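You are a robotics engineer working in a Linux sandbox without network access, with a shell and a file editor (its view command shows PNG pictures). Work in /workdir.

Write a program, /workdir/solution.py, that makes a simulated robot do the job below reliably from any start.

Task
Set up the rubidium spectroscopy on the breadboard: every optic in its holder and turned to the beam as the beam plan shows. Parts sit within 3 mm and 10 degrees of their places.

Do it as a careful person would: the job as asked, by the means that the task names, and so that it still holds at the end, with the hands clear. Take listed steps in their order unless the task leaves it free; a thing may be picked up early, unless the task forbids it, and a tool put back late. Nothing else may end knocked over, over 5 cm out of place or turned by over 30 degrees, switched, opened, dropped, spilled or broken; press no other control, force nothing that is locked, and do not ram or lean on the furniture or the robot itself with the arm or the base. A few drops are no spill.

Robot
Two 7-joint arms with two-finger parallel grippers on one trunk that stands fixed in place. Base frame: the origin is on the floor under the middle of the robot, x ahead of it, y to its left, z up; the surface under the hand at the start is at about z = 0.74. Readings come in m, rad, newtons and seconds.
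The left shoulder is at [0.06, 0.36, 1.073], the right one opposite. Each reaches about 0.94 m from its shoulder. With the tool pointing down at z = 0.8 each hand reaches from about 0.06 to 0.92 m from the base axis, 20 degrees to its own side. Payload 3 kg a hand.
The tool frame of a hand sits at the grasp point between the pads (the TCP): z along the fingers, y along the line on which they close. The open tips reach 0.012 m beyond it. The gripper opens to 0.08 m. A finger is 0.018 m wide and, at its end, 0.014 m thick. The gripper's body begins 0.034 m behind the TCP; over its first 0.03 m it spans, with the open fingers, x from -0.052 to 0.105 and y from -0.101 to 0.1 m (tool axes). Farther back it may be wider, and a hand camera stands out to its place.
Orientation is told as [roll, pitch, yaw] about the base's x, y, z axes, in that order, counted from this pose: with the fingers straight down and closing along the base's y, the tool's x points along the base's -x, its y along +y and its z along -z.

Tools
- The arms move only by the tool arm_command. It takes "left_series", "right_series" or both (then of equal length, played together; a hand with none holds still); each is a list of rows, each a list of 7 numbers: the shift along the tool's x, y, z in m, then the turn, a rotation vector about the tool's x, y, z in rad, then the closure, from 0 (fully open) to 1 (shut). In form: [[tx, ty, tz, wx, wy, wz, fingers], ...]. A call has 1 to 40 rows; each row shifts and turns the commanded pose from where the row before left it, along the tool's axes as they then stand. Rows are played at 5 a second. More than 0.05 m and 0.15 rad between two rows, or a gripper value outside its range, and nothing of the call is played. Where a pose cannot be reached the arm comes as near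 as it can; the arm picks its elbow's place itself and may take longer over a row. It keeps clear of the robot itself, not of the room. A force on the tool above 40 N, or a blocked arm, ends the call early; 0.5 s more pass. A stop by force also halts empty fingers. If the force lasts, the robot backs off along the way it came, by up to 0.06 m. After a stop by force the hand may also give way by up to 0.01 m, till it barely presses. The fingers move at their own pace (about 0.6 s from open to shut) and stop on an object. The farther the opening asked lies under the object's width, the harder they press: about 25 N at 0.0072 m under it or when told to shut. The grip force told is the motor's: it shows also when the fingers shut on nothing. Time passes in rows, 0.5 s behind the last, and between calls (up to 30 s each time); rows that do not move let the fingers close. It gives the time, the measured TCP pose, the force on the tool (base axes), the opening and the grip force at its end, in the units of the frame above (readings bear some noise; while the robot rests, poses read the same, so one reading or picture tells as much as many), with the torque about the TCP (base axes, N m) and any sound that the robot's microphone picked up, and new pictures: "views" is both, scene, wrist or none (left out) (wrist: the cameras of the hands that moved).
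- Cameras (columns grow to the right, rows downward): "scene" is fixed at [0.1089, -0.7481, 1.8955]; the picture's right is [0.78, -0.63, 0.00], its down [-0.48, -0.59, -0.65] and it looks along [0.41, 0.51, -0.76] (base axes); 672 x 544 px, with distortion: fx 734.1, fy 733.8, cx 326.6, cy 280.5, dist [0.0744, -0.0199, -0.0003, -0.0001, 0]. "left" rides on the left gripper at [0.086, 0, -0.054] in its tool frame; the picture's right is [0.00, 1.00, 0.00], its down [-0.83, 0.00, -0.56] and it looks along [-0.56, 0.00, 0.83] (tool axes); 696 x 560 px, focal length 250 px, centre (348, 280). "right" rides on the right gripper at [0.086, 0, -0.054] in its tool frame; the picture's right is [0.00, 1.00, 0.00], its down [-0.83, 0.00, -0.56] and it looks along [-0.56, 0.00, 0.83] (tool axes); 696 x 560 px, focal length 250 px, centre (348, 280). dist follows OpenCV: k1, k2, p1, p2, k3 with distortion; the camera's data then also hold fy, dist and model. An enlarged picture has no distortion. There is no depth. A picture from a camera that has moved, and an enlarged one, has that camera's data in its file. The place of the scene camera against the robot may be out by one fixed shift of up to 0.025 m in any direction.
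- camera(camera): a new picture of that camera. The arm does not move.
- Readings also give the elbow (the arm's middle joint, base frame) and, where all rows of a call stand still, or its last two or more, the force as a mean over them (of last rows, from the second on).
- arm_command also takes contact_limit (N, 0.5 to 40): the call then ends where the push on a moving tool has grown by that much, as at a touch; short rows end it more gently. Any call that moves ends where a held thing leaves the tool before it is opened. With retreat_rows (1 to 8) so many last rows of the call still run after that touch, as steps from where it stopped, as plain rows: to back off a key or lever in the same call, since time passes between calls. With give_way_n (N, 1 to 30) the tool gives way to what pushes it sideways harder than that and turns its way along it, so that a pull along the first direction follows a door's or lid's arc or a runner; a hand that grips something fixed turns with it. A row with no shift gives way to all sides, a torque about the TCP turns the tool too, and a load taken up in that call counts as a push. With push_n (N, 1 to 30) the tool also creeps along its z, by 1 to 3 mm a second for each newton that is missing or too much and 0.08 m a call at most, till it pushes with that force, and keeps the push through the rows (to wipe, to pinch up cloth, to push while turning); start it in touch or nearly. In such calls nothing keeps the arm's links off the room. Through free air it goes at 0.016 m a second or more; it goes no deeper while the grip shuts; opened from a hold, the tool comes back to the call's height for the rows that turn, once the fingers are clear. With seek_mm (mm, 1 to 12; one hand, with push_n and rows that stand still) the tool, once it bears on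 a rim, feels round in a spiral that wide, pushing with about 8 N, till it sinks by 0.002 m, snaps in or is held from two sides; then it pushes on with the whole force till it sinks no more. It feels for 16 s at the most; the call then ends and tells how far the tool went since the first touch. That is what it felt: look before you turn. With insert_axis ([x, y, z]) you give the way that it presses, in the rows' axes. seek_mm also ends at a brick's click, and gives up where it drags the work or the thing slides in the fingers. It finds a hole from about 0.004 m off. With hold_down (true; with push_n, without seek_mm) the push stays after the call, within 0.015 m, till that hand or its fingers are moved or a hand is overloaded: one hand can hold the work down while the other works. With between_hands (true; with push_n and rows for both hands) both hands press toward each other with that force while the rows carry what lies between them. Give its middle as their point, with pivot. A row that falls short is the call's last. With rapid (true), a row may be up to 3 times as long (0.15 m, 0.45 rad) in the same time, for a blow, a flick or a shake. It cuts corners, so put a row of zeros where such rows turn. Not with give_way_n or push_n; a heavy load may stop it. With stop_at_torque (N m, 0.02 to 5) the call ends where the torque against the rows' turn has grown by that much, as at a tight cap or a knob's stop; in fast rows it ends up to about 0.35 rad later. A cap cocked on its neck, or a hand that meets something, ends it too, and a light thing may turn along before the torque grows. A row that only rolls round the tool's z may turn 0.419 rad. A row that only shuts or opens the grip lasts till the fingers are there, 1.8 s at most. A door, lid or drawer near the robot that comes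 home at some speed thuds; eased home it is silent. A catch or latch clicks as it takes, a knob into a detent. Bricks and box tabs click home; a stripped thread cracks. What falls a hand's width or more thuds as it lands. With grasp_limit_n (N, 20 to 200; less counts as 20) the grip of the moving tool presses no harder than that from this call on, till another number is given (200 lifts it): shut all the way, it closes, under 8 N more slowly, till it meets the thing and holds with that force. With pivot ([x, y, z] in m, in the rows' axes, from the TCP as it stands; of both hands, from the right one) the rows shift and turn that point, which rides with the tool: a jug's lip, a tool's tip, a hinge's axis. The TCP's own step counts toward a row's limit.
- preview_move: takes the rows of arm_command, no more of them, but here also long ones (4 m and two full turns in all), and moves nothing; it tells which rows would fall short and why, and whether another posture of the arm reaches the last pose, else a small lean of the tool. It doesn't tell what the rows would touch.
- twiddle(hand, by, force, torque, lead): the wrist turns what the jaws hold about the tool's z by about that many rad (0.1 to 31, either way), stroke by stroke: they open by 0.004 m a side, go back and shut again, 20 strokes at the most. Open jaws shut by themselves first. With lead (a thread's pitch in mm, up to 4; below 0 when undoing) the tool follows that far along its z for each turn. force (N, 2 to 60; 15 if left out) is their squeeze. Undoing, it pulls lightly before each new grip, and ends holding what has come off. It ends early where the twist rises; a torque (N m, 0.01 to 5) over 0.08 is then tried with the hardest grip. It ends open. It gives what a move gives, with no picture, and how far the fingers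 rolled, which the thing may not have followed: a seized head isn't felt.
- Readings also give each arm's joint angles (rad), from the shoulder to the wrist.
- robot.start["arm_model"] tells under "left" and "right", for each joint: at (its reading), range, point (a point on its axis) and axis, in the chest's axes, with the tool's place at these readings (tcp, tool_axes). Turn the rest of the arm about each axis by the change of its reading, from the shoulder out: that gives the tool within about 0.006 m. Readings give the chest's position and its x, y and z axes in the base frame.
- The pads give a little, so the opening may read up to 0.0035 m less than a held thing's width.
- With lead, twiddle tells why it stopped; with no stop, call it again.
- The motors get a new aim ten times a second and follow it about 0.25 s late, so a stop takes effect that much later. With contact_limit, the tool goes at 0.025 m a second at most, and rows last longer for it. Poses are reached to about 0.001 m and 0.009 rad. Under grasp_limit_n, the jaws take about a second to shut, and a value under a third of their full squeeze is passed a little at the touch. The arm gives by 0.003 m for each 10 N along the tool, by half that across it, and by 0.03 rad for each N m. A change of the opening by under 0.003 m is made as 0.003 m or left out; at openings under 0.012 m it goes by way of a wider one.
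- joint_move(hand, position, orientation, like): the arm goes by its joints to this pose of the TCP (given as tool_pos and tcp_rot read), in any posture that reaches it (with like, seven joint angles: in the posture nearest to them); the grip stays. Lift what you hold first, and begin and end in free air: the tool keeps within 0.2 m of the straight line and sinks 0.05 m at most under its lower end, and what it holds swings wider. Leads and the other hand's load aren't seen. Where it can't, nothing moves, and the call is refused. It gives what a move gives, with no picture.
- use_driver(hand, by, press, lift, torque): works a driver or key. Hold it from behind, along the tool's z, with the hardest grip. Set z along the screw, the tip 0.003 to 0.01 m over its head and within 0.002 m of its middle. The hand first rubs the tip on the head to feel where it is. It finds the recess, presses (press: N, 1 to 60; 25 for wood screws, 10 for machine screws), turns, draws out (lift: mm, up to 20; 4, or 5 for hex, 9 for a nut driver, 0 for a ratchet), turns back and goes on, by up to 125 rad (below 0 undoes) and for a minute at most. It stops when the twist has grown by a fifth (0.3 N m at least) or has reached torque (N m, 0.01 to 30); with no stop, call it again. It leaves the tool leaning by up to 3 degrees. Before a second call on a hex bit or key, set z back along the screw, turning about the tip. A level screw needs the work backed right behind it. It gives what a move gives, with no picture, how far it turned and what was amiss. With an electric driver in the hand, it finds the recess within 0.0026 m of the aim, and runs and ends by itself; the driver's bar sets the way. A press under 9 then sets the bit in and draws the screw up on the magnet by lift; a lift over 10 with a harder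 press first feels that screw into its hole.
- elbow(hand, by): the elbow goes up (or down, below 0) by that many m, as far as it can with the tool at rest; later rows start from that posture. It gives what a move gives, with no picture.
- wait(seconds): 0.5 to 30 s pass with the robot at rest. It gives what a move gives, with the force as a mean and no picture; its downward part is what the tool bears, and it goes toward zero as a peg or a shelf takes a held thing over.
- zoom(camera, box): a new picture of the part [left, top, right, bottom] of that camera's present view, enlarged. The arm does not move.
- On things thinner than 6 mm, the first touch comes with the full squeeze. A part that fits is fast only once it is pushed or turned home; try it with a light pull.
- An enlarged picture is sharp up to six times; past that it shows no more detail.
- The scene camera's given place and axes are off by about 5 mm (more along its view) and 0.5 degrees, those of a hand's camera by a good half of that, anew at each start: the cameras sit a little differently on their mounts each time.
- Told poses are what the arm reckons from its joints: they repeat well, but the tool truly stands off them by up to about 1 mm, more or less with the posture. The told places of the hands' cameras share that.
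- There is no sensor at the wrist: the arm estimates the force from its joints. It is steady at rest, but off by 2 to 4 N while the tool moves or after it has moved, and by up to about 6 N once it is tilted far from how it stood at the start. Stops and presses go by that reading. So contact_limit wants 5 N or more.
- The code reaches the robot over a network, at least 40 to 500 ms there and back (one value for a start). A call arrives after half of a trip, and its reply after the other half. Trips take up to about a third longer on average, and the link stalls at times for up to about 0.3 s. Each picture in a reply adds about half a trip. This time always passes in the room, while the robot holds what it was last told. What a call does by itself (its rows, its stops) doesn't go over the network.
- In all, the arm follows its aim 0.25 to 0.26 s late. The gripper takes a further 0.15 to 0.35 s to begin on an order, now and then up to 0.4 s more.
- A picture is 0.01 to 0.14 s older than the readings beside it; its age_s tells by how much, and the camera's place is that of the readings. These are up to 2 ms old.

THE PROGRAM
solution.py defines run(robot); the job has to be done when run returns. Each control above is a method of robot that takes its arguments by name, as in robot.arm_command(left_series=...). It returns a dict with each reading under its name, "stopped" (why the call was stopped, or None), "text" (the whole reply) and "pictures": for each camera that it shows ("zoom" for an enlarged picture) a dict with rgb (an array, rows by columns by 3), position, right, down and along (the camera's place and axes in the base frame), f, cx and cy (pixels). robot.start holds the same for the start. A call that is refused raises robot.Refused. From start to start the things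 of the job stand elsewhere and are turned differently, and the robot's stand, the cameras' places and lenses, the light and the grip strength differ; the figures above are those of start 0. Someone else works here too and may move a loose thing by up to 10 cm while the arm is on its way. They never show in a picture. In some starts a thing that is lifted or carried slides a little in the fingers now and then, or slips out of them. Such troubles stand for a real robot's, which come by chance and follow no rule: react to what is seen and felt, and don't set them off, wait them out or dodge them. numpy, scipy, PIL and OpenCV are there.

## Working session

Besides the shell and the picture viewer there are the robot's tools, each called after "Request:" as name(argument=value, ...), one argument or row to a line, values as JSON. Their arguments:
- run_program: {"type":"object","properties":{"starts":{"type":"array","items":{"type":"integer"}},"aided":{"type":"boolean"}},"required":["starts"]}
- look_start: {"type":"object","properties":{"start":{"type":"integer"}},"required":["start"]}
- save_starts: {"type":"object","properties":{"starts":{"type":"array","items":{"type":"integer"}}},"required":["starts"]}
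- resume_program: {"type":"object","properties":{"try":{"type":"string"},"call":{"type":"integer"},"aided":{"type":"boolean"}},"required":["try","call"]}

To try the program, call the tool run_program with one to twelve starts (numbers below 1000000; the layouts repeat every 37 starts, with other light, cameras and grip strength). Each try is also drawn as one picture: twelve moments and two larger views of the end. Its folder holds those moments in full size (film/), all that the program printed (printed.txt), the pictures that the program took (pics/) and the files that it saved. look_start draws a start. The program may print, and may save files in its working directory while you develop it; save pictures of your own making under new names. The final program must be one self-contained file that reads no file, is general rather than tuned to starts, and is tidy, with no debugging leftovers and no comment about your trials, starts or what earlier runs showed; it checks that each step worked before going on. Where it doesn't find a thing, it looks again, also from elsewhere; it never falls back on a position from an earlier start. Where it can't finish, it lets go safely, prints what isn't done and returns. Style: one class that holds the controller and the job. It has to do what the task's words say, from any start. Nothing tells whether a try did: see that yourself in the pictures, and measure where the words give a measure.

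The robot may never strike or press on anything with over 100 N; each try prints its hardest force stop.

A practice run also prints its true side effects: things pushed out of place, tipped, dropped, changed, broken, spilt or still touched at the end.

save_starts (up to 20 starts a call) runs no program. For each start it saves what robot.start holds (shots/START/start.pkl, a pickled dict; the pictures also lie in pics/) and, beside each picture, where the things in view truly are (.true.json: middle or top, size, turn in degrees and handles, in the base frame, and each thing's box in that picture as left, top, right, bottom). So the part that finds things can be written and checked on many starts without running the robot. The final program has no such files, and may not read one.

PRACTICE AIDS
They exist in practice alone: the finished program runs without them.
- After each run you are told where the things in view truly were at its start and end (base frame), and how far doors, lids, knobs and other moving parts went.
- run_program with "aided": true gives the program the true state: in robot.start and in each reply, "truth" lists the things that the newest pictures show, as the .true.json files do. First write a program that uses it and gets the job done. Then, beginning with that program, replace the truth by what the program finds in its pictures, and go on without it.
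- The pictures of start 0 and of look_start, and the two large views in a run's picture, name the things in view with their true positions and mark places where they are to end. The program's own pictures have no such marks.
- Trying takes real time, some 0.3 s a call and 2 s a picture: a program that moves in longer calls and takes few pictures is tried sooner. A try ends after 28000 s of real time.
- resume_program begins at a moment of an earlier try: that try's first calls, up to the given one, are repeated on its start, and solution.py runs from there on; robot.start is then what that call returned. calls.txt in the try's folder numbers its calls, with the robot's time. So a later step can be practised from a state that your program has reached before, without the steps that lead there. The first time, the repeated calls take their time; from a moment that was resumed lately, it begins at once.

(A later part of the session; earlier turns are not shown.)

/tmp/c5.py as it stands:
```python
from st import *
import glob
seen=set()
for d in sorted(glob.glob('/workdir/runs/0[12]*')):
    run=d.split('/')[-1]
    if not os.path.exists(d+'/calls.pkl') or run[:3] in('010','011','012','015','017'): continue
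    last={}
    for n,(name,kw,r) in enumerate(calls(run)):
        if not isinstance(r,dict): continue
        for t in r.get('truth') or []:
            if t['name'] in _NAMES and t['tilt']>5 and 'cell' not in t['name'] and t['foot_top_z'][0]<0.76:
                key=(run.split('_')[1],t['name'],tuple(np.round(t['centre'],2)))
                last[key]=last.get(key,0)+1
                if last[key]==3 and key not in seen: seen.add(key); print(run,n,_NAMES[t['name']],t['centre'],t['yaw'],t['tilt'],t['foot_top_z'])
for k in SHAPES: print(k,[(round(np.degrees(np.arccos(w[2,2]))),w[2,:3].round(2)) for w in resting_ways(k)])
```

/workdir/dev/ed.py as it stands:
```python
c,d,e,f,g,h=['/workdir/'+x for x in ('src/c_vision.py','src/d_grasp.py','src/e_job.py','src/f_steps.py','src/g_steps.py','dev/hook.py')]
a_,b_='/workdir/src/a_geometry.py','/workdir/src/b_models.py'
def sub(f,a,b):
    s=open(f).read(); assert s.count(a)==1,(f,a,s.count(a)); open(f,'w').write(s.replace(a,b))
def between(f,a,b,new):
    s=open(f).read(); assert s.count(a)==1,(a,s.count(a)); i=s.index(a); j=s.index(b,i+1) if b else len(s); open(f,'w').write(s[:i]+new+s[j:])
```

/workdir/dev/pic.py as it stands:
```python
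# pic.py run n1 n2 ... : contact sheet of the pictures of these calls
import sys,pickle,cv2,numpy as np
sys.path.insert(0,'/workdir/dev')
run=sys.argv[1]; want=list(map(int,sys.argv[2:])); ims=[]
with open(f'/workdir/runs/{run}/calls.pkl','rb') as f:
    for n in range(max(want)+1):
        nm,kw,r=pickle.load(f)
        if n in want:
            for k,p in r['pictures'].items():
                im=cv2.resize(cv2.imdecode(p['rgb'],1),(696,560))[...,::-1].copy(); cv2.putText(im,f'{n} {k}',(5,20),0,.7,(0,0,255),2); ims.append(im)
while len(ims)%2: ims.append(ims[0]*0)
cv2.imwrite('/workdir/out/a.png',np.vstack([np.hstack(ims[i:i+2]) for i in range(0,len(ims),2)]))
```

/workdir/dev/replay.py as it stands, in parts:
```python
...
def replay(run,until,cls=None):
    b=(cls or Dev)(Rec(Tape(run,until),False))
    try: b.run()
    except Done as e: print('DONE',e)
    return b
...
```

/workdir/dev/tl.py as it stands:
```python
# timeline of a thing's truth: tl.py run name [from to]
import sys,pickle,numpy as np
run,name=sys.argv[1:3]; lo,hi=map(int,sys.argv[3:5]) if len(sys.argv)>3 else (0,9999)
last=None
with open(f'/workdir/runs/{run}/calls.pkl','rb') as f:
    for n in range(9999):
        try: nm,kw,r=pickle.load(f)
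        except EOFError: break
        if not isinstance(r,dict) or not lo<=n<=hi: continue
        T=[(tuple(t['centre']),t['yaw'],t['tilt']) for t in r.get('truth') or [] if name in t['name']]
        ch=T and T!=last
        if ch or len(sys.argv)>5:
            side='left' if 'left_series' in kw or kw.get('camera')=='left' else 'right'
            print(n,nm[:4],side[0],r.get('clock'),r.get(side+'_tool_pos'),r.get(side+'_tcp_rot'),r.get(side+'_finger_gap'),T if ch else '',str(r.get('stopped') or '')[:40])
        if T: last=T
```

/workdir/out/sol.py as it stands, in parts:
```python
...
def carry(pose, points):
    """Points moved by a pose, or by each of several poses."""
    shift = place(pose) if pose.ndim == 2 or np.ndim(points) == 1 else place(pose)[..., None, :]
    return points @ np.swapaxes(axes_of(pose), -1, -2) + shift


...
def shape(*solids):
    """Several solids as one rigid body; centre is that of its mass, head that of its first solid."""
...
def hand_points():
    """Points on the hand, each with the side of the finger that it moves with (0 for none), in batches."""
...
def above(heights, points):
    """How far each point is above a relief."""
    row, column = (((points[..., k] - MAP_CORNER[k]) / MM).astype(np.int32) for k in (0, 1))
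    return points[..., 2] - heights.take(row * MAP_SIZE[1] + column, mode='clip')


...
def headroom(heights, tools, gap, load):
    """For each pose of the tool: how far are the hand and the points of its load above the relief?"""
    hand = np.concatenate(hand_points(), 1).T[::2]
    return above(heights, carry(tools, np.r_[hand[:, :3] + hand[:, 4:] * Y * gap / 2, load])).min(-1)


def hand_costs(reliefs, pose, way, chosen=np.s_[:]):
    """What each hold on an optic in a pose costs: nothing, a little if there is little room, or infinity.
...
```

```bash
cd /workdir/dev; sed -i '1a from solh import _NAMES' /tmp/c5.py; PYTHONPATH=.:$PYTHONPATH python /tmp/c5.py
```

```text
013_start1 172 cube [0.457, 0.069, 0.76] -7.0 109 [0.733, 0.788]
013_start1 222 cube [0.668, -0.26, 0.773] 135.0 109 [0.746, 0.801]
013_start1 284 lens [0.437, -0.274, 0.746] 169.0 91 [0.74, 0.753]
013_start1 445 lens [0.463, -0.568, 0.746] 147.0 91 [0.74, 0.753]
013_start1 478 lens [0.605, -0.478, 0.789] 29.0 19 [0.746, 0.831]
013_start1 502 lens [0.456, -0.485, 0.778] -18.0 54 [0.74, 0.815]
013_start6 2 photodiode [0.659, 0.352, 0.756] -80.0 90 [0.74, 0.773]
013_start6 2 lens [0.413, 0.041, 0.746] -67.0 91 [0.74, 0.753]
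013_start6 60 lens [0.46, -0.318, 0.746] -44.0 91 [0.74, 0.753]
013_start6 160 lens [0.704, -0.42, 0.746] 136.0 91 [0.74, 0.753]
013_start6 287 cube [0.782, 0.141, 0.76] -79.0 109 [0.733, 0.788]
013_start6 312 cube [0.504, 0.28, 0.773] 90.0 109 [0.746, 0.801]
013_start6 339 cube [0.667, -0.06, 0.773] -134.0 109 [0.746, 0.801]
014_start0 2 mirror [0.82, -0.348, 0.757] -2.0 90 [0.74, 0.774]
014_start0 67 mirror [0.514, -0.569, 0.757] 0.0 90 [0.74, 0.774]
014_start0 343 mirror [0.606, -0.305, 0.773] 168.0 120 [0.739, 0.807]
014_start0 391 mirror [0.819, -0.568, 0.757] -90.0 90 [0.74, 0.774]
014_start3 2 photodiode [0.725, 0.2, 0.767] -17.0 90 [0.751, 0.784]
014_start7 2 filter [0.626, 0.578, 0.746] 38.0 91 [0.74, 0.753]
014_start8 2 blue waveplate [0.641, 0.439, 0.746] 153.0 91 [0.74, 0.753]
014_start8 231 dump [0.632, -0.035, 0.764] -173.0 78 [0.743, 0.786]
016_start12 2 mirror [0.48, 0.25, 0.77] -147.0 90 [0.753, 0.787]
016_start12 2 mirror [0.522, -0.377, 0.751] 168.0 70 [0.717, 0.786]
016_start12 70 mirror [0.511, -0.369, 0.759] -2.0 90 [0.74, 0.778]
016_start12 118 collimator [0.115, -0.134, 0.061] -64.0 90 [0.046, 0.076]
016_start12 563 yellow waveplate [0.554, -0.076, 0.783] 15.0 125 [0.745, 0.821]
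016_start12 643 yellow waveplate [0.555, -0.076, 0.782] 30.0 124 [0.746, 0.819]
016_start12 672 yellow waveplate [0.77, 0.589, 0.754] -2.0 77 [0.727, 0.781]
016_start12 702 yellow waveplate [0.521, -0.026, 0.79] -179.0 21 [0.748, 0.833]
016_start12 716 yellow waveplate [0.519, -0.018, 0.791] -179.0 20 [0.749, 0.834]
016_start12 737 yellow waveplate [0.414, -0.297, 0.789] -178.0 6 [0.749, 0.829]
016_start12 799 yellow waveplate [0.436, 0.183, 0.759] -82.0 91 [0.753, 0.766]
016_start13 89 iris [0.475, 0.036, 0.754] -157.0 77 [0.727, 0.781]
016_start13 324 yellow waveplate [0.653, 0.059, 0.759] -73.0 91 [0.753, 0.766]
016_start14 2 mirror [0.532, -0.164, 0.765] 0.0 115 [0.727, 0.803]
016_start14 48 mirror [0.562, 0.498, 0.759] -152.0 90 [0.74, 0.778]
016_start14 74 mirror [0.552, 0.298, 0.8] 7.0 19 [0.758, 0.842]
018_start13 110 mirror [0.755, 0.571, 0.759] -155.0 90 [0.74, 0.778]
018_start13 292 blue waveplate [0.57, 0.479, 0.757] 147.0 91 [0.751, 0.764]
018_start13 321 blue waveplate [0.805, 0.64, 0.746] 134.0 91 [0.74, 0.753]
018_start13 495 photodiode [0.373, 0.668, 0.016] 117.0 90 [0.0, 0.033]
018_start14 120 mirror [0.645, 0.314, 0.774] -148.0 97 [0.751, 0.798]
018_start8 92 filter [0.513, -0.264, 0.746] -50.0 91 [0.74, 0.753]
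018_start8 93 mirror [0.121, -0.235, 0.038] -57.0 180 [0.0, 0.076]
018_start8 465 blue waveplate [0.569, 0.287, 0.789] 145.0 7 [0.749, 0.829]
019_start13 255 mirror [0.705, 0.344, 0.77] 18.0 90 [0.753, 0.787]
019_start13 392 blue waveplate [0.717, 0.353, 0.751] 73.0 83 [0.733, 0.769]
019_start13 409 blue waveplate [0.697, 0.357, 0.75] 73.0 83 [0.733, 0.768]
019_start13 425 blue waveplate [0.678, 0.358, 0.75] 72.0 84 [0.733, 0.767]
019_start13 441 blue waveplate [0.662, 0.359, 0.75] 72.0 84 [0.734, 0.767]
019_start13 457 blue waveplate [0.643, 0.358, 0.75] 72.0 84 [0.734, 0.767]
019_start13 482 blue waveplate [0.515, 0.641, 0.746] -180.0 91 [0.74, 0.753]
019_start6 96 photodiode [0.63, 0.354, 0.756] -81.0 90 [0.74, 0.773]
019_start6 212 mirror [0.744, 0.074, 0.765] -42.0 115 [0.727, 0.803]
019_start6 240 mirror [0.505, 0.281, 0.778] -45.0 115 [0.74, 0.816]
019_start6 262 mirror [0.749, 0.646, 0.759] 76.0 90 [0.74, 0.778]
019_start6 288 mirror [0.506, 0.251, 0.778] 46.0 115 [0.74, 0.816]
019_start6 316 mirror [0.755, -0.423, 0.759] -107.0 90 [0.74, 0.778]
019_start6 350 mirror [0.445, -0.177, 0.799] -72.0 13 [0.757, 0.841]
019_start8 357 cube [0.635, 0.318, 0.771] -120.0 109 [0.744, 0.799]
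019_start8 407 cube [0.674, 0.492, 0.76] 136.0 109 [0.733, 0.788]
020_start16 340 mirror [0.43, 0.114, 0.764] 12.0 90 [0.74, 0.789]
020_start16 368 mirror [0.414, 0.373, 0.759] -29.0 90 [0.74, 0.778]
020_start16 433 lens [0.464, -0.246, 0.759] -19.0 91 [0.753, 0.766]
020_start16 506 lens [0.706, -0.619, 0.746] 45.0 91 [0.74, 0.753]
020_start16 549 lens [0.614, -0.169, 0.759] -180.0 91 [0.753, 0.766]
020_start16 601 filter [0.611, -0.335, 0.759] -175.0 92 [0.751, 0.766]
020_start16 670 lens [0.486, -0.298, 0.759] -68.0 91 [0.753, 0.766]
020_start16 719 lens [0.704, -0.62, 0.746] 89.0 91 [0.74, 0.753]
020_start17 2 lens [0.711, -0.079, 0.747] 68.0 88 [0.738, 0.757]
020_start18 300 yellow waveplate [0.748, -0.122, 0.757] 36.0 107 [0.738, 0.775]
020_start18 318 yellow waveplate [0.731, -0.136, 0.752] 59.0 100 [0.739, 0.766]
020_start18 334 yellow waveplate [0.71, -0.139, 0.746] 64.0 91 [0.74, 0.753]
020_start18 350 yellow waveplate [0.69, -0.145, 0.746] 64.0 91 [0.74, 0.753]
020_start18 366 yellow waveplate [0.671, -0.145, 0.746] 64.0 91 [0.74, 0.753]
020_start18 382 yellow waveplate [0.651, -0.146, 0.746] 65.0 91 [0.74, 0.753]
020_start18 398 yellow waveplate [0.632, -0.145, 0.746] 65.0 91 [0.74, 0.753]
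020_start18 420 lens [0.56, -0.326, 0.751] 3.0 84 [0.733, 0.768]
020_start18 488 lens [0.548, -0.326, 0.746] 7.0 91 [0.74, 0.753]
020_start18 508 lens [0.505, -0.301, 0.746] 6.0 91 [0.74, 0.753]
020_start19 44 mirror [0.769, 0.111, 0.757] -149.0 90 [0.74, 0.774]
020_start19 158 mirror [0.604, 0.45, 0.757] 90.0 90 [0.74, 0.774]
020_start20 2 mirror [0.859, 0.394, 0.759] 7.0 85 [0.737, 0.781]
020_start20 2 collimator [0.866, -0.193, 0.76] 114.0 78 [0.729, 0.79]
020_start20 71 collimator [0.865, -0.192, 0.76] 114.0 78 [0.729, 0.791]
020_start20 134 collimator [0.605, 0.176, 0.768] 79.0 90 [0.753, 0.783]
020_start20 185 mirror [0.608, 0.201, 0.772] -17.0 90 [0.753, 0.791]
020_start21 84 mirror [0.596, -0.291, 0.755] -102.0 73 [0.719, 0.79]
020_start21 126 mirror [0.454, 0.134, 0.772] -73.0 90 [0.753, 0.791]
collimator [(90, array([1., 0., 0.])), (90, array([-1.,  0.,  0.])), (90, array([ 0.74, -0.68,  0.  ])), (90, array([-0.74, -0.68,  0.  ])), (78, array([ 0.  , -0.98,  0.21])), (66, array([0.11, 0.91, 0.4 ]))]
iris [(90, array([ 0., -1.,  0.])), (77, array([0.97, 0.  , 0.23])), (180, array([-0., -0., -1.]))]
mirror [(90, array([0., 1., 0.])), (90, array([ 0.99,  0.12, -0.  ])), (90, array([-0.99,  0.12, -0.  ])), (71, array([ 0.32, -0.89,  0.32])), (72, array([ 0.77, -0.56,  0.32])), (117, array([-0.45, -0.77, -0.45]))]
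dump [(83, array([-0.99,  0.  ,  0.13])), (83, array([0.99, 0.  , 0.13])), (78, array([ 0.  , -0.98,  0.21])), (83, array([0.  , 0.99, 0.12])), (167, array([ 0.  ,  0.22, -0.98])), (148, array([ 0.  , -0.53, -0.85]))]
blue waveplate [(90, array([ 0., -1.,  0.])), (77, array([-0.98,  0.  ,  0.22])), (169, array([ 0.2 ,  0.  , -0.98]))]
yellow waveplate [(90, array([ 0., -1.,  0.])), (77, array([-0.98,  0.  ,  0.22])), (169, array([ 0.2 ,  0.  , -0.98]))]
lens [(90, array([ 0., -1.,  0.])), (77, array([-0.98,  0.  ,  0.22])), (169, array([ 0.2 ,  0.  , -0.98]))]
cube [(106, array([ 0.96,  0.  , -0.27])), (106, array([ 0.  ,  0.96, -0.27])), (111, array([-0.66,  0.66, -0.36])), (111, array([ 0.66,  0.66, -0.36])), (67, array([0.65, 0.65, 0.38])), (67, array([-0.65,  0.65,  0.38]))]
cell [(60, array([ 0.  , -0.87,  0.5 ]))]
filter [(92, array([ 0.  ,  1.  , -0.03])), (90, array([-1.,  0.,  0.])), (180, array([-0., -0., -1.]))]
photodiode [(90, array([ 0., -1.,  0.])), (90, array([1., 0., 0.])), (90, array([-1.,  0.,  0.])), (90, array([0., 1., 0.])), (90, array([ 0.71, -0.71,  0.  ])), (90, array([-0.71, -0.71,  0.  ]))]
```

```bash
cd /workdir; grep -v "  meas\|  seat\|  load s0.[4-9]\|  home\|  grip True\|  put\|  check\|  route\|STOPPED.*sank" runs/020_start18/log.txt | cut -c1-150; cat dev/t21.py
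```

```text
[30 56s 265r] STOCK board (685.4 109.8 753.0) missing [] ['coll59', 'phot45', 'yell44', 'lens49', 'cube38', 'filt39', 'blue45', 'cell41', 'mirr57', 'm
[30 56s 302r] MOVE mirror>socket left c0.1 w38 g53 lean0/0 from(755.7 121.2 752.9) t36
[53 135s 381r] MOVE lens>socket right c0.0 w38 g52 lean0/0 from(602.8 26.5 752.8) t3
[76 183s 443r] MOVE photodiode>socket left c0.0 w32 g47 lean0/0 from(608.5 145.0 753.4) t3
[99 233s 511r] MOVE collimator>HOME left c1.4 w30 g45 lean15/15 from(810.1 -15.0 753.0) t3
[127 287s 585r] MOVE iris>HOME left c0.0 w38 g52 lean0/0 from(650.1 228.0 753.5) t0
[144 330s 632r]   SEEK (-1.6 -0.5 -22.2) : it sank and bears again, or is held from
[150 338s 644r] MOVE mirror>HOME left c0.3 w38 g53 lean15/15 from(858.0 382.6 740.0) t0
[172 380s 701r] MOVE dump>HOME left c0.1 w23 g38 lean0/0 from(747.4 70.6 753.3) t1
[194 424s 757r] MOVE cube>HOME left c1.7 w34 g42 lean0/0 from(618.5 437.4 751.6) t0
[211 459s 798r]   SEEK (-1.3 0.6 -22.2) : it sank and bears again, or is held from
[217 467s 809r] MOVE cell>HOME right c0.7 w25 g40 lean15/21 from(837.4 -122.4 751.6) t0
[240 515s 869r] MOVE mirror>HOME left c0.9 w38 g53 lean0/0 from(549.8 405.6 751.0) t1
[263 562s 925r] MOVE blue waveplate>HOME left c0.0 w38 g52 lean0/0 from(501.2 445.2 740.3) t1
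[280 602s 969r]   SEEK (-1.4 -0.5 -22.0) : it sank and bears again, or is held from
[286 611s 982r] MOVE yellow waveplate>HOME right c0.2 w38 g52 lean15/15 from(847.7 -294.7 739.9) t0
[298 638s 1008r] STOPPED arm_command stopped in row 10 (right hand): the held thing left the tool; the commanded pose is now the measured one
[298 638s 1008r]   NO ROOM right (93.3 -101.2 -73.7) [0.044, 0.97, 0.45, 1.281, -0.316, 0.833, -0.541]
[299 640s 1009r]   LET GO yellow waveplate gap0.0 (778.9 -72.5 850.3)
[301 643s 1011r]   LOOK AGAIN ['(778.9 -72.6 753.0)'] False
[309 656s 1035r]    now yellow waveplate (726.6 -94.3 767.8) up-0.29 s0.54 new ERR(0.7 -1.0 -0.1) y0 t107/107
[309 656s 1063r] DRAG yellow waveplate right lean0 at(759.9 -137.6 775.1) by(-19.3 -5.2 0.0) t28
[315 701s 1094r]   touch (0.6 0.5 7.3) F [-0.1, -1.1, 0.8] stopped in row 3 (right hand): the force
[318 707s 1098r]   LOOK AGAIN ['(745.8 -134.4 753.6)'] False
[326 719s 1112r]   GONE yellow waveplate 4 sc-0.01 sup0.23 ERR(17.7 13.0 4.9) y-23 t107/100
[326 719s 1121r]    now yellow waveplate (699.5 -118.2 759.0) up-0.17 s0.52 new ERR(0.6 -1.1 0.5) y0 t100/100
[326 719s 1144r] DRAG yellow waveplate right lean0 at(747.9 -146.6 770.5) by(-20.0 0.0 0.0) t23
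[331 764s 1179r]   touch (0.6 -0.5 2.5) F [-0.9, 0.0, 0.8] stopped in row 3 (right hand): the force
[334 771s 1185r]   LOOK AGAIN ['(731.5 -142.8 750.5)'] False
[342 783s 1200r]   GONE yellow waveplate 4 sc-0.13 sup0.23 ERR(21.6 1.9 6.5) y-5 t100/91
[342 783s 1209r]    now yellow waveplate (676.1 -123.3 747.0) up-0.01 s0.52 new ERR(0.3 -0.5 0.7) y1 t91/91
[342 783s 1239r] DRAG yellow waveplate right lean0 at(727.7 -147.7 765.1) by(-19.3 -5.2 0.0) t30
[347 829s 1273r]   touch (0.5 1.3 8.0) F [-1.8, 0.8, -0.3] stopped in row 3 (right hand): the force
[350 836s 1279r]   LOOK AGAIN ['(711.1 -147.0 746.6)'] False
[358 848s 1297r]   GONE yellow waveplate 4 sc-0.11 sup0.20 ERR(20.3 5.5 0.7) y1 t91/91
[358 848s 1305r]    now yellow waveplate (657.1 -129.4 747.7) up-0.02 s0.51 new ERR(1.2 -0.8 0.8) y0 t91/91
[358 848s 1332r] DRAG yellow waveplate right lean0 at(708.5 -154.1 765.1) by(-20.0 0.0 0.0) t27
[363 894s 1359r]   touch (0.2 0.2 7.8) F [-1.6, 1.2, 0.8] stopped in row 3 (right hand): the force
[366 900s 1363r]   LOOK AGAIN ['(691.7 -150.8 746.5)'] False
[374 911s 1378r]   GONE yellow waveplate 4 sc-0.13 sup0.21 ERR(20.2 -0.8 0.8) y0 t91/91
[374 911s 1384r]    now yellow waveplate (637.4 -129.3 747.3) up-0.02 s0.51 new ERR(0.5 -0.6 0.6) y0 t91/91
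[374 911s 1412r] DRAG yellow waveplate right lean0 at(688.9 -153.9 764.9) by(-20.0 0.0 0.0) t28
[379 954s 1444r]   touch (0.2 0.3 8.2) F [-2.2, 0.5, 0.5] stopped in row 3 (right hand): the force
[382 960s 1449r]   LOOK AGAIN ['(672.0 -150.6 746.4)'] False
[390 971s 1463r]   GONE yellow waveplate 4 sc-0.15 sup0.18 ERR(20.5 0.4 0.6) y-1 t91/91
[390 971s 1472r]    now yellow waveplate (618.0 -130.8 746.9) up-0.01 s0.52 new ERR(1.2 -0.8 0.3) y-0 t91/91
[390 971s 1511r] DRAG yellow waveplate right lean0 at(669.6 -154.9 764.7) by(-20.0 0.0 0.0) t39
[395 1014s 1541r]   touch (-0.1 0.0 8.3) F [-2.4, 0.4, 0.6] stopped in row 3 (right hand): the force
[398 1021s 1546r]   LOOK AGAIN ['(652.7 -151.7 746.2)'] False
[406 1031s 1560r]   GONE yellow waveplate 4 sc-0.18 sup0.17 ERR(20.2 -1.8 0.3) y-0 t91/91
[406 1031s 1568r]    now yellow waveplate (598.1 -129.5 746.0) up0.00 s0.53 new ERR(0.2 -0.8 0.1) y-0 t90/91
[406 1031s 1573r] MOVE lens>socket right c0.0 w38 g52 lean0/0 from(586.4 -245.1 751.3) t5
[417 1065s 1604r] STOPPED arm_command stopped in row 12 (right hand): the held thing left the tool; the commanded pose is now the measured one
[417 1065s 1604r]   NO ROOM right (0.3 -0.3 -72.9) [-0.353, 0.391, 0.421, 2.222, -0.293, 0.576, -2.091]
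[418 1067s 1605r]   LET GO lens gap0.0 (605.7 -315.2 851.6)
[420 1070s 1608r]   LOOK AGAIN ['(606.5 -315.3 753.0)'] False
[428 1082s 1629r]    now lens (562.5 -364.8 745.3) up0.12 s0.47 new ERR(-0.4 -1.3 -1.2) y-1 t83/84
[428 1082s 1635r] MOVE yellow waveplate>socket right c2.5 w38 g52 lean30/64 from(598.1 -129.5 746.0) t6
[454 1147s 1708r] MOVE yellow waveplate>socket right c0.0 w38 g52 lean0/0 from(606.1 -314.7 751.0) t7
[476 1192s 1759r] MOVE lens>HOME right c3.4 w38 g52 lean26/60 from(562.5 -364.8 745.3) t4
[480 1201s 1803r] DRAG lens right lean0 at(557.6 -308.0 777.0) by(-48.3 12.9 0.0) t34
[485 1246s 1825r]   touch (0.3 0.1 6.9) F [-1.7, 0.1, 0.4] stopped in row 3 (right hand): the force
[488 1253s 1829r]   LOOK AGAIN ['(534.6 -308.9 750.8)'] False
[496 1264s 1841r]    now lens (549.5 -364.1 740.1) up0.16 s0.47 shifted ERR(4.3 -0.9 0.3) y-17 t81/91
[496 1264s 1872r] MOVE lens>floor right c3.3 w38 g52 lean28/60 from(549.5 -364.1 740.1) t31
[500 1299s 1935r] DRAG lens right lean0 at(550.9 -307.6 769.1) by(-43.3 25.0 0.0) t38
[505 1341s 1961r]   touch (0.6 -1.5 3.9) F [-0.4, 1.5, 0.6] stopped in row 3 (right hand): the force
[508 1349s 1966r]   LOOK AGAIN ['(529.4 -302.7 746.6)'] False
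[516 1359s 1978r]   GONE lens 4 sc-0.42 sup0.17 ERR(46.1 -25.8 0.6) y-5 t90/91
[516 1359s 1984r]    now lens (508.3 -339.6 744.6) up0.02 s0.49 new ERR(0.0 -0.9 -0.7) y-1 t89/91
[516 1359s 1985r] MOVE lens>socket left c1.9 w38 g52 lean29/61 from(508.3 -339.6 744.6) t1
[542 1432s 2073r] MOVE yellow waveplate>HOME right c0.0 w38 g52 lean0/0 from(679.1 -293.5 751.0) t1
[565 1480s 2133r] MOVE filter>HOME left c0.4 w36 g51 lean15/15 from(820.8 492.7 740.2) t1
[583 1524s 2184r]   SEEK (-1.0 0.8 -23.1) : it sank and bears again, or is held from
[589 1532s 2195r] MOVE mirror>HOME right c0.1 w38 g53 lean0/0 from(524.8 -119.6 740.1) t1
[612 1580s 2248r] MOVE lens>HOME left c0.0 w38 g52 lean0/0 from(540.1 477.0 751.0) t1
[635 1627s 2302r] MOVE photodiode>HOME left c0.0 w32 g47 lean0/0 from(615.4 487.3 751.0) t1
[657 1670s 2361r] MOVE mirror>HOME left c2.2 w18 g34 lean0/0 from(725.3 289.0 753.1) t2
# stress: one part lying at a random place, fixtures only. t21.py seed...
from t8 import *
KINDS=[k for k,*_ in PLAN]
def lying(b,rng,kind=None):
    kind=kind or KINDS[rng.integers(14)]; body=SHAPES[kind]; ways=resting_ways(kind)
    plates=[t for t in b.fixtures() if t.body is not CARD]
    while True:
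        onboard=rng.random()<0.65
        xy=carry(b.board.pose,np.array([rng.uniform(-.12,.12),rng.uniform(-.21,.21),0]) if onboard else np.array([rng.uniform(-.19,.22),rng.uniform(-.45,.45),0]))
        xy[2]=top_under(plates,xy[None],True)[0]
        way=ways[min(rng.geometric(0.5)-1,len(ways)-1)]
        P=unrolled(kind,frame(xy,about(Z,rng.uniform(0,360)))@way)
        pts=carry(P,body.skin[:,:3]); tops=top_under([t for t in b.fixtures() if t.body is not CARD],pts)
        cards=relief([t for t in b.furniture if t.body is CARD],-0.009,0.0)
        if (pts[:,2]-tops).min()>-0.0005 and above(cards,pts).min()>0 and np.ptp(top_under(plates,pts,True))<0.001:
            return Record(kind=kind,body=body,pose=P,moved=0,handy=None,stuck=None)
def case(seed):
    rng=np.random.default_rng(seed); b=builder(seed%12); b.parts=[]; b.parts=[lying(b,rng)]; return b
if __name__=='__main__':
  for seed in map(int,sys.argv[1:]):
    b=case(seed); p=b.parts[0]; t0=time.time(); o=[]; at=(place(inverse(b.board.pose)@p.pose@frame(p.body.head))*1e3).round()
    for k in range(7):
        m=b.next_move()
        if not m: break
        o.append(tell(m) if m.way else 'DRAG%s l%.0f'%((1e3*m.shift[:2]).round(),57.3*lean_of(axes_of(m.tool)))); m.part.pose=unrolled(m.part.kind,m.target.pose) if m.way else frame(m.shift)@m.part.pose; m.part.moved+=1
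    print(seed,'STUCK' if b.open_jobs() else 'ok',p.kind,at,'bx%.2f'%b.board.pose[0,3],' '.join(o),f't{time.time()-t0:.0f}',flush=True)
```

```bash
cd /workdir; grep -v "  meas\|  seat\|  load s0.[4-9]\|  home\|  grip True\|  put\|  check\|  route\|STOPPED.*sank" runs/020_start16/log.txt | cut -c1-150
```

```text
[30 51s 293r] STOCK board (535.1 -89.4 753.0) missing [] ['coll49', 'phot42', 'yell42', 'lens35', 'cube37', 'filt35', 'blue56', 'cell44', 'mirr50', 'm
[30 51s 315r] MOVE photodiode>socket right c0.0 w32 g47 lean0/0 from(601.9 97.3 753.0) t23
[52 121s 394r] MOVE collimator>HOME right c0.1 w30 g45 lean15/15 from(611.6 -57.1 753.4) t2
[69 160s 444r]   SEEK (0.1 0.3 -22.5) ): it sank and bears again, or is held fro
[75 168s 457r] MOVE iris>HOME left c0.0 w38 g52 lean0/0 from(555.9 18.4 753.6) t0
[98 212s 514r] MOVE mirror>HOME left c0.1 w38 g53 lean0/0 from(481.6 344.7 739.9) t0
[120 251s 567r] MOVE dump>HOME right c0.0 w23 g38 lean0/0 from(547.7 -291.2 753.0) t1
[138 290s 614r]   SEEK (-0.6 0.2 -22.9) ): it sank and bears again, or is held fro
[144 299s 624r] MOVE cube>HOME right c1.8 w20 g35 lean0/0 from(375.1 136.2 740.7) t1
[161 331s 665r]   SEEK (-0.4 -0.2 -21.9) ): it sank and bears again, or is held fro
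[167 339s 678r] MOVE cell>HOME right c0.0 w25 g40 lean0/0 from(580.7 -372.7 762.9) t0
[189 378s 729r] MOVE mirror>HOME right c1.3 w38 g46 lean0/0 from(362.1 272.2 751.1) t1
[206 414s 779r]   SEEK (-0.1 0.7 -22.6) ): it sank and bears again, or is held fro
[212 421s 792r] MOVE blue waveplate>HOME left c0.0 w38 g52 lean0/0 from(500.0 60.4 752.9) t0
[235 466s 844r] MOVE yellow waveplate>HOME right c0.0 w38 g52 lean0/0 from(719.5 -240.2 739.9) t1
[246 490s 865r] STOPPED arm_command stopped in row 4 (right hand): the held thing left the tool; the commanded pose is now the measured one
[246 490s 865r]   NO ROOM right (184.8 -72.1 -96.4) [-0.365, 0.812, 0.627, 1.698, -0.611, 0.827, -2.164]
[247 491s 866r]   LET GO yellow waveplate gap0.0 (719.8 -240.2 828.3)
[249 494s 870r]   LOOK AGAIN ['(719.8 -240.2 753.0)'] False
[257 503s 884r]    now yellow waveplate (719.0 -237.8 740.1) up1.00 s0.49 new ERR(0.0 1.2 -0.1) y-2 t0/0
[257 503s 885r] MOVE yellow waveplate>HOME right c0.0 w38 g52 lean0/0 from(719.0 -237.8 740.1) t1
[280 546s 936r] MOVE filter>HOME right c0.1 w36 g51 lean0/0 from(428.2 190.2 751.2) t2
[297 582s 986r]   SEEK (-1.0 -0.3 -22.9) ): it sank and bears again, or is held fro
[303 590s 998r] MOVE mirror>HOME right c0.1 w38 g53 lean0/0 from(445.4 -175.5 753.2) t1
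[320 628s 1048r]   SEEK (-1.5 -1.8 -22.1) ): it sank and bears again, or is held fro
[326 637s 1061r] MOVE mirror>HOME left c0.1 w38 g53 lean0/0 from(352.4 -139.6 740.0) t1
[338 668s 1095r] STOPPED arm_command stopped in row 24 (left hand): the held thing left the tool; the commanded pose is now the measured one
[338 668s 1095r]   NO ROOM left (-4.8 98.0 -91.3) [1.525, 0.414, -0.822, 2.417, 0.621, 0.527, -0.955]
[339 669s 1096r]   LET GO mirror gap0.0 (450.2 76.1 832.5)
[341 672s 1098r]   LOOK AGAIN ['(449.9 76.1 753.0)'] False
[349 681s 1121r]    now mirror (434.3 76.1 770.1) up0.01 s0.47 new ERR(0.3 0.1 0.4) y-1 t89/90
[349 681s 1150r] MOVE mirror>floor left c6.0 w38 g53 lean28/37 from(434.3 76.1 770.1) t29
[365 746s 1217r]   touch (0.7 0.1 1.7) F [0.9, 0.5, 0.9] stopped in row 2 (left hand): the force 
[369 750s 1227r] MOVE mirror>socket right c3.4 w18 g34 lean31/60 from(444.4 396.2 758.8) t2
[373 771s 1246r]   UNTANGLE right (325.6 335.0 900.1)
[396 823s 1314r] MOVE mirror>HOME left c0.1 w38 g53 lean0/0 from(464.3 185.7 751.0) t1
[419 870s 1381r] MOVE lens>HOME right c0.1 w38 g52 lean15/15 from(386.1 -545.1 739.8) t0
[431 898s 1410r] STOPPED arm_command stopped in row 21 (right hand): the held thing left the tool; the commanded pose is now the measured one
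[431 898s 1410r]   NO ROOM right (12.8 -135.4 -60.2) [1.946, -0.656, -1.716, 2.525, -1.087, 0.916, 0.274]
[432 899s 1410r]   LET GO lens gap0.0 (469.5 -243.3 864.5)
[434 902s 1413r]   LOOK AGAIN ['(470.0 -243.8 753.0)'] False
[442 911s 1427r]   GONE filter 4 sc-0.07 sup0.20 ERR(0.1 0.6 0.0) y83 t0/0
[442 911s 1450r]    now lens (452.2 -281.0 759.2) up-0.00 s0.50 new ERR(0.6 0.8 0.1) y-0 t90/91
[442 911s 1450r]    now filter (530.3 -196.4 762.7) up0.94 s0.26 new ERR(-2.1 11.3 1.5) y14 t20/0
[442 911s 1451r] MOVE filter>HOME right c1.5 w10 g25 lean6/15 from(530.3 -196.4 762.7) t1
[457 954s 1493r]   load s0.37 d (-5.3 0.3 0.9) (-0.3 -16.9 -0.0) gap11.7 ERR(0.6 0.8 0.4) y-0 t17/17
[467 970s 1563r] MOVE filter>socket right c0.1 w36 g51 lean0/0 from(535.1 -219.4 759.0) t49
[489 1039s 1665r] MOVE lens>floor right c2.6 w38 g52 lean2/0 from(452.2 -281.0 759.2) t33
[508 1110s 1726r]   LOOK AGAIN ['(696.6 -611.3 746.3)'] False
[516 1122s 1740r]    now lens (733.1 -644.3 745.9) up0.01 s0.50 shifted ERR(0.1 1.2 0.1) y0 t90/91
[516 1122s 1741r] MOVE lens>socket right c1.9 w38 g52 lean30/60 from(733.1 -644.3 745.9) t1
[521 1128s 1750r] PREVIEW right hand would fall short: row 10, 11, 12, 13 (row 10: joint 1 at its end (1 is at the shoulder); short by 0.135 m and 0.5
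[522 1128s 1751r] MOVE lens>socket right c1.9 w38 g52 lean29/60 from(735.1 -642.8 744.4) t1
[527 1136s 1759r] PREVIEW right hand would fall short: row 10, 11, 12, 13 (row 10: joint 1 at its end (1 is at the shoulder); short by 0.092 m and 0.3
[528 1136s 1761r] MOVE lens>socket right c2.3 w38 g52 lean26/60 from(731.5 -646.1 741.7) t2
[551 1192s 1821r] MOVE lens>socket right c1.8 w38 g52 lean30/60 from(615.1 -131.5 759.4) t1
[556 1201s 1834r] PREVIEW right hand would fall short: row 8, 9, 10 (row 8: joint 1, 2 at its end (1 is at the shoulder); short by 0.066 m and 0.332 r
[557 1201s 1837r] MOVE lens>socket right c2.4 w38 g52 lean30/60 from(613.8 -129.9 759.1) t3
[562 1209s 1846r] PREVIEW right hand would fall short: row 8, 9, 10 (row 8: joint 1 at its end (1 is at the shoulder); short by 0.082 m and 0.419 rad;
[563 1209s 1849r] MOVE lens>socket right c2.2 w38 g46 lean31/60 from(614.0 -129.8 760.0) t3
[588 1264s 1908r] MOVE filter>HOME right c0.1 w36 g51 lean0/0 from(478.7 -418.1 751.0) t1
[599 1291s 1937r] STOPPED arm_command stopped in row 12 (right hand): the held thing left the tool; the commanded pose is now the measured one
[599 1291s 1937r]   NO ROOM right (103.8 -65.9 -65.1) [2.358, -0.693, -2.194, 2.044, -0.785, 0.82, 0.157]
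[600 1292s 1938r]   LET GO filter gap0.0 (639.1 -285.0 858.6)
[602 1294s 1941r]   LOOK AGAIN ['(639.0 -285.0 753.0)'] False
[610 1304s 1961r]    now filter (608.4 -297.6 759.9) up-0.03 s0.48 new ERR(0.6 0.6 -0.4) y0 t92/92
[610 1304s 1963r] MOVE filter>socket right c1.9 w36 g51 lean32/60 from(608.4 -297.6 759.9) t2
[635 1362s 2037r] MOVE filter>HOME right c0.2 w36 g51 lean15/15 from(416.3 -502.2 751.0) t2
[657 1403s 2096r] MOVE lens>HOME right c0.1 w38 g52 lean0/0 from(566.0 -475.8 751.0) t0
[668 1424s 2120r] STOPPED arm_command stopped in row 15 (right hand): the held thing left the tool; the commanded pose is now the measured one
[668 1424s 2120r]   NO ROOM right (1.2 -55.8 -61.7) [2.128, -0.632, -1.768, 2.51, -0.99, 0.773, -0.426]
[669 1425s 2121r]   LET GO lens gap0.0 (458.2 -164.4 866.6)
[671 1428s 2123r]   LOOK AGAIN ['(458.3 -164.3 753.0)'] False
[679 1437s 2140r]    now lens (451.2 -311.8 758.3) up0.02 s0.34 new ERR(0.0 1.0 -0.0) y1 t89/91
[679 1437s 2168r] MOVE mirror>socket right c0.1 w38 g53 lean0/0 from(535.7 -273.9 758.9) t28
[702 1507s 2270r] MOVE lens>floor right c2.6 w38 g52 lean1/0 from(451.2 -311.8 758.3) t32
[721 1575s 2331r] MOVE lens>socket right c1.8 w38 g52 lean30/60 from(742.7 -619.5 746.3) t1
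[726 1580s 2341r] PREVIEW right hand would fall short: row 9, 10, 11, 12, 13 (row 9: joint 1, 2 at its end (1 is at the shoulder); short by 0.016 m an
[727 1580s 2343r] MOVE lens>socket right c2.4 w38 g52 lean28/61 from(742.4 -620.6 744.2) t2
[732 1589s 2354r] PREVIEW right hand would fall short: row 9, 10, 11, 12, 13 (row 9: joint 1 at its end (1 is at the shoulder); short by 0.028 m and 0
[733 1589s 2356r] MOVE lens>socket right c1.9 w38 g52 lean29/60 from(742.5 -619.8 745.1) t1
[738 1596s 2365r] PREVIEW right hand would fall short: row 10, 11, 12, 13 (row 10: joint 1, 2 at its end (1 is at the shoulder); short by 0.154 m and 
[739 1596s 2366r] MOVE lens>socket right c1.8 w38 g52 lean29/60 from(742.4 -619.9 745.4) t1
[764 1652s 2431r] MOVE mirror>HOME right c0.1 w38 g53 lean0/0 from(478.7 -418.1 751.0) t1
[786 1696s 2493r] MOVE lens>HOME right c0.1 w38 g52 lean0/0 from(566.0 -475.8 751.0) t0
[808 1734s 2545r] MOVE photodiode>HOME right c0.0 w32 g47 lean0/0 from(491.2 -489.0 751.0) t1
[825 1768s 2589r]   SEEK (-0.2 0.3 -22.4) ): it sank and bears again, or is held fro
```

```bash
cd /workdir/dev; cat > t36.py <<'E'
# memory: peak growth inside functions while replaying. t36.py RUN until
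from st import *
import resource,tracemalloc
tracemalloc.start(); P={}
def wrap(owner,name):
    fn=getattr(owner,name)
    def w(*a,**k):
        cur,pk=tracemalloc.get_traced_memory(); stack[-1]=max(stack[-1],pk); tracemalloc.reset_peak(); stack.append(0)
        try: return fn(*a,**k)
        finally:
            pk=max(stack.pop(),tracemalloc.get_traced_memory()[1]); stack[-1]=max(stack[-1],pk)
            if pk-cur>P.get(name,(0,))[0]: P[name]=(pk-cur,cur)
    setattr(owner,name,w)
stack=[0]
for n in 'headroom hand_clear rate best_match top_view calibrate find_furniture hot_spots search evidence with_holds wrist_clear postures explain tops_of refine hand_costs'.split(): wrap(solh,n)
for n in 'tour survey find next_move low_route skimmed floor_targets free_slides look_at rough_costs take deliver update'.split(): wrap(SpectroscopyBuilder,n)
b=replay(sys.argv[1],int(sys.argv[2]))
for k,v in sorted(P.items(),key=lambda kv:-kv[1][0]): print(k,v[0]>>20,'base',v[1]>>20)
print('now',tracemalloc.get_traced_memory()[0]>>20,'rss',resource.getrusage(0).ru_maxrss>>10)
E
time python t36.py 020_start23 112 | cut -c1-150 | tail -n 45
```

```text
[30 58s 73r] STOCK board (634.0 -90.0 753.0) missing [] ['coll49', 'phot37', 'yell49', 'lens42', 'cube39', 'filt39', 'blue43', 'cell43', 'mirr61', 'mi
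[30 58s 85r] MOVE cube>socket left c2.1 w34 g49 lean0/0 from(747.4 45.9 753.7) t12
[33 96s 86r]   meas 1 shift (-0.1 -0.1 -0.1) ERR(-0.9 -0.2 1.0) y1 t0/0 c2.1
[38 105s 86r]   meas 2 shift (0.3 0.3 0.4) ERR(-0.6 0.1 1.4) y1 t0/0 c2.1
[40 111s 86r]   grip True gap33.5 F42.1
[40 111s 88r]   route rows23 fall 64 64 52 haz25
[43 120s 89r]   load s0.55 d (0.2 -0.0 0.4) (-0.1 1.4 0.1) gap33.5 ERR(-0.0 0.3 1.6) y0 t1/0
[45 123s 91r]   load s0.61 d (-0.7 -0.1 0.3) (-0.1 -1.2 0.2) gap33.5 ERR(-0.2 -0.7 1.1) y0 t1/1
[45 123s 91r]   seat (0.2 -0.3 0.0)
[48 131s 91r]   home (0.5 0.1 0.7) F [-0.8, 0.2, 0.9]
[49 131s 92r]   load s0.63 d (0.4 -0.0 0.2) (-0.2 2.2 0.2) gap33.5 ERR(0.0 -0.2 0.5) y-0 t2/1
[53 138s 92r]   put ERR(-0.7 0.0 0.4) y-0 t0/0
[53 138s 94r] MOVE collimator>HOME right c0.1 w30 g45 lean0/0 from(807.7 -283.7 740.2) t2
[56 150s 95r]   meas 1 shift (0.2 -0.3 -0.3) ERR(-1.2 0.4 -0.0) y-0 t0/0 c0.1
[61 158s 95r]   meas 2 shift (0.2 0.2 -0.2) ERR(-1.1 0.6 -0.2) y-0 t0/0 c0.1
[63 163s 95r]   grip True gap29.7 F41.3
[63 163s 97r]   route rows15 fall 21 64 64 haz6
[66 170s 98r]   load s0.64 d (-0.1 -0.0 -0.0) (-0.2 0.6 -0.1) gap29.7 ERR(-1.3 -0.9 -0.3) y0 t1/0
[68 173s 99r]   load s0.70 d (-0.2 0.0 0.1) (-0.1 -0.6 -0.0) gap29.7 ERR(-1.0 0.2 -0.3) y0 t0/0
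[68 173s 99r]   seat (-0.2 0.2 -0.0)
[71 181s 99r]   home (0.6 0.2 -0.1) F [-1.6, -2.4, 1.5]
[72 181s 100r]   load s0.68 d (0.1 0.0 -0.1) (0.0 0.2 0.1) gap29.7 ERR(-1.1 -0.0 0.0) y-1 t0/0
[76 188s 101r]   put ERR(-1.0 -0.2 0.0) y-0 t0/0
[76 188s 101r] MOVE iris>HOME left c0.1 w38 g52 lean0/0 from(639.9 68.1 753.1) t0
[79 198s 102r]   meas 1 shift (0.2 -0.7 -0.0) ERR(0.1 -0.6 0.1) y-1 t0/0 c0.1
[84 205s 102r]   meas 2 shift (0.1 0.5 0.4) ERR(0.1 -0.1 0.4) y0 t0/0 c0.1
[86 211s 102r]   grip True gap36.5 F41.9
[86 211s 104r]   route rows20 fall 64 64 64 haz12
[89 219s 106r]   load s0.58 d (-0.6 -0.1 0.2) (0.9 -0.3 0.0) gap36.5 ERR(-0.8 -1.0 0.1) y1 t1/1
[91 222s 107r]   load s0.68 d (-0.3 -0.1 0.4) (0.1 0.9 0.1) gap36.5 ERR(-0.4 -0.6 0.7) y1 t1/0
[91 222s 107r]   seat (0.2 -0.6 -0.0)
[94 231s 107r]   home (1.1 -0.2 -0.2) F [-1.5, -1.7, 1.5]
[95 231s 109r]   load s0.69 d (-0.2 -0.1 0.2) (0.0 0.3 0.1) gap36.5 ERR(-0.2 -1.5 0.2) y0 t1/0
[99 238s 109r]   put ERR(-0.8 -0.2 0.0) y-0 t0/0
[99 238s 110r] MOVE mirror>HOME right c0.5 w38 g53 lean15/15 from(723.1 -181.0 753.0) t0
[102 247s 110r]   meas 1 shift (0.4 0.2 -0.1) ERR(-0.9 -0.6 -0.1) y0 t0/0 c0.5
[107 255s 111r]   meas 2 shift (0.1 0.1 -0.3) ERR(-0.7 -0.5 -0.4) y0 t0/0 c0.5
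[109 261s 111r]   grip True gap37.8 F41.9
[109 261s 112r]   route rows41 fall 34 71 64 haz12Traceback (most recent call last):
  File "/workdir/dev/t36.py", line 17, in <module>
    b=replay(sys.argv[1],int(sys.argv[2]))
  File "/workdir/dev/replay.py", line 33, in replay
    try: b.run()
         ~~~~~^^
  File "/workdir/out/solh.py", line 1987, in run
    self.build()
    ~~~~~~~~~~^^
  File "/workdir/out/solh.py", line 1983, in build
    self.deliver(move)
    ~~~~~~~~~~~~^^^^^^
  File "/workdir/dev/t36.py", line 9, in w
    try: return fn(*a,**k)
                ~~^^^^^^^^
  File "/workdir/out/solh.py", line 1914, in deliver
    arrived = self.come_over(arm, goal, low=not (attempt or self.missing()))
  File "/workdir/out/solh.py", line 2096, in come_over
    r=super().come_over(arm,tool,low)
  File "/workdir/out/solh.py", line 1214, in come_over
    if not self.travel(arm, tool, low):
           ~~~~~~~~~~~^^^^^^^^^^^^^^^^
  File "/workdir/out/solh.py", line 1180, in travel
    return self.rise(arm, top) and self.follow(arm, poses)
           ~~~~~~~~~^^^^^^^^^^
  File "/workdir/out/solh.py", line 1165, in rise
    return self.follow(arm, [*slow, top], 0.025)
           ~~~~~~~~~~~^^^^^^^^^^^^^^^^^^^^^^^^^^
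  File "/workdir/out/solh.py", line 2087, in follow
    r=super().follow(arm,poses,stride,**kw)
  File "/workdir/out/solh.py", line 1084, in follow
    self.readings = self.robot.arm_command(**{arm.name + '_series': rows[first:first + 40]}, views='none',
                    ~~~~~~~~~~~~~~~~~~~~~~^^^^^^^^^^^^^^^^^^^^^^^^^^^^^^^^^^^^^^^^^^^^^^^^^^^^^^^^^^^^^^^^
                                           **options)
                                           ^^^^^^^^^^
  File "/workdir/out/solh.py", line 2025, in call
    try: r=getattr(s.r,name)(**kw)
           ~~~~~~~~~~~~~~~~~^^^^^^
  File "/workdir/dev/replay.py", line 23, in call
    s.n+=1; nm,k,r=next(s.it)
                   ~~~~^^^^^^
StopIteration

real	1m54.319s
user	1m47.890s
sys	0m5.081s
```

```bash
cd /workdir/dev; python t36.py 020_start23 60 | cut -c1-150 | tail -n 30
```

```text
DONE until
deliver 538 base 38
low_route 538 base 38
skimmed 529 base 46
headroom 517 base 59
survey 312 base 3
update 150 base 164
find 140 base 164
find_furniture 117 base 71
next_move 83 base 14
tour 77 base 13
take 72 base 36
look_at 35 base 36
hand_costs 28 base 68
hand_clear 28 base 68
hot_spots 26 base 286
top_view 22 base 21
wrist_clear 21 base 46
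explain 19 base 84
evidence 17 base 214
rough_costs 16 base 76
with_holds 15 base 68
tops_of 15 base 55
search 9 base 279
rate 5 base 277
refine 2 base 186
calibrate 2 base 71
best_match 2 base 23
postures 0 base 52
now 43 rss 927
```

```bash
cd /workdir/dev; cat > /tmp/p.py <<'E'
from ed import *
sub(d,'''    hand = np.concatenate(hand_points(), 1).T[::2]
    return above(heights, carry(tools, np.r_[hand[:, :3] + hand[:, 4:] * Y * gap / 2, load])).min(-1)
''','''    hand = np.concatenate(hand_points(), 1).T[::2]
    points = np.r_[hand[:, :3] + hand[:, 4:] * Y * gap / 2, load]
    rooms = [above(heights, carry(tool, points)).min() for tool in tools.reshape(-1, 4, 4)]
    return np.reshape(rooms, tools.shape[:-2])
''')
E
PYTHONPATH=.:$PYTHONPATH python /tmp/p.py; python t36.py 020_start23 45 | cut -c1-150 | tail -n 36 | head -n 18;  
```

```text
[38 105s 116r]   meas 2 shift (0.3 0.3 0.4) ERR(-0.6 0.1 1.4) y1 t0/0 c2.1
[40 111s 116r]   grip True gap33.5 F42.1
[40 111s 117r]   route rows23 fall 64 64 52 haz25
[43 120s 120r]   load s0.55 d (0.2 -0.0 0.4) (-0.1 1.4 0.1) gap33.5 ERR(-0.0 0.3 1.6) y0 t1/0
[45 123s 123r]   load s0.61 d (-0.7 -0.1 0.3) (-0.1 -1.2 0.2) gap33.5 ERR(-0.2 -0.7 1.1) y0 t1/1
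[45 123s 123r]   seat (0.2 -0.3 0.0)
DONE until
survey 312 base 3
update 150 base 164
find 140 base 164
find_furniture 117 base 71
next_move 83 base 14
tour 77 base 13
take 72 base 36
deliver 53 base 38
low_route 37 base 38
look_at 35 base 36
hand_costs 28 base 68
```

```bash
cd /workdir/dev; python tl.py 020_start16 "purple filter holder" 400 470 | cut -c1-170 | head; python pic.py 020_start16 436 438 440 442
```

```text
400 prev l None None None None [((0.535, -0.22, 0.796), -179.0, 0)] 
431 arm_ r 897.6 [0.4699, -0.2436, 0.8645] [-0.091, 0.098, 0.801] 0.0 [((0.535, -0.22, 0.796), 97.0, 0)] stopped in row 21 (right hand): the held
454 arm_ r 945.6 [0.533, -0.217, 0.8192] [0.068, 0.031, -1.29] 0.0122 [((0.535, -0.22, 0.796), 106.0, 1)] 
455 arm_ r 949.3 [0.5352, -0.2169, 0.9102] [0.079, 0.032, -1.29] 0.0117 [((0.538, -0.22, 0.887), 106.0, 4)] 
456 arm_ r 953.5 [0.5347, -0.2196, 0.8636] [-0.002, -0.263, -0.002] 0.0117 [((0.545, -0.22, 0.843), 180.0, 17)] 
457 came r None None None None [((0.545, -0.22, 0.842), 180.0, 17)] 
458 arm_ r 956.6 [0.5304, -0.2197, 0.853] [-0.009, 0.033, 0.002] 0.0117 [((0.534, -0.22, 0.83), -180.0, 1)] 
460 arm_ r 958.9 [0.5311, -0.2192, 0.8472] [-0.009, 0.033, -0.007] 0.0117 [((0.535, -0.22, 0.824), 180.0, 1)] 
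461 arm_ r 961.1 [0.5313, -0.2195, 0.8375] [-0.009, 0.031, -0.007] 0.0117 [((0.535, -0.22, 0.814), 180.0, 1)] 
462 arm_ r 964.2 [0.5317, -0.2193, 0.8191] [-0.009, 0.033, -0.007] 0.0117 [((0.535, -0.22, 0.796), 180.0, 1)] stopped in row 12 (right hand): the forc
```

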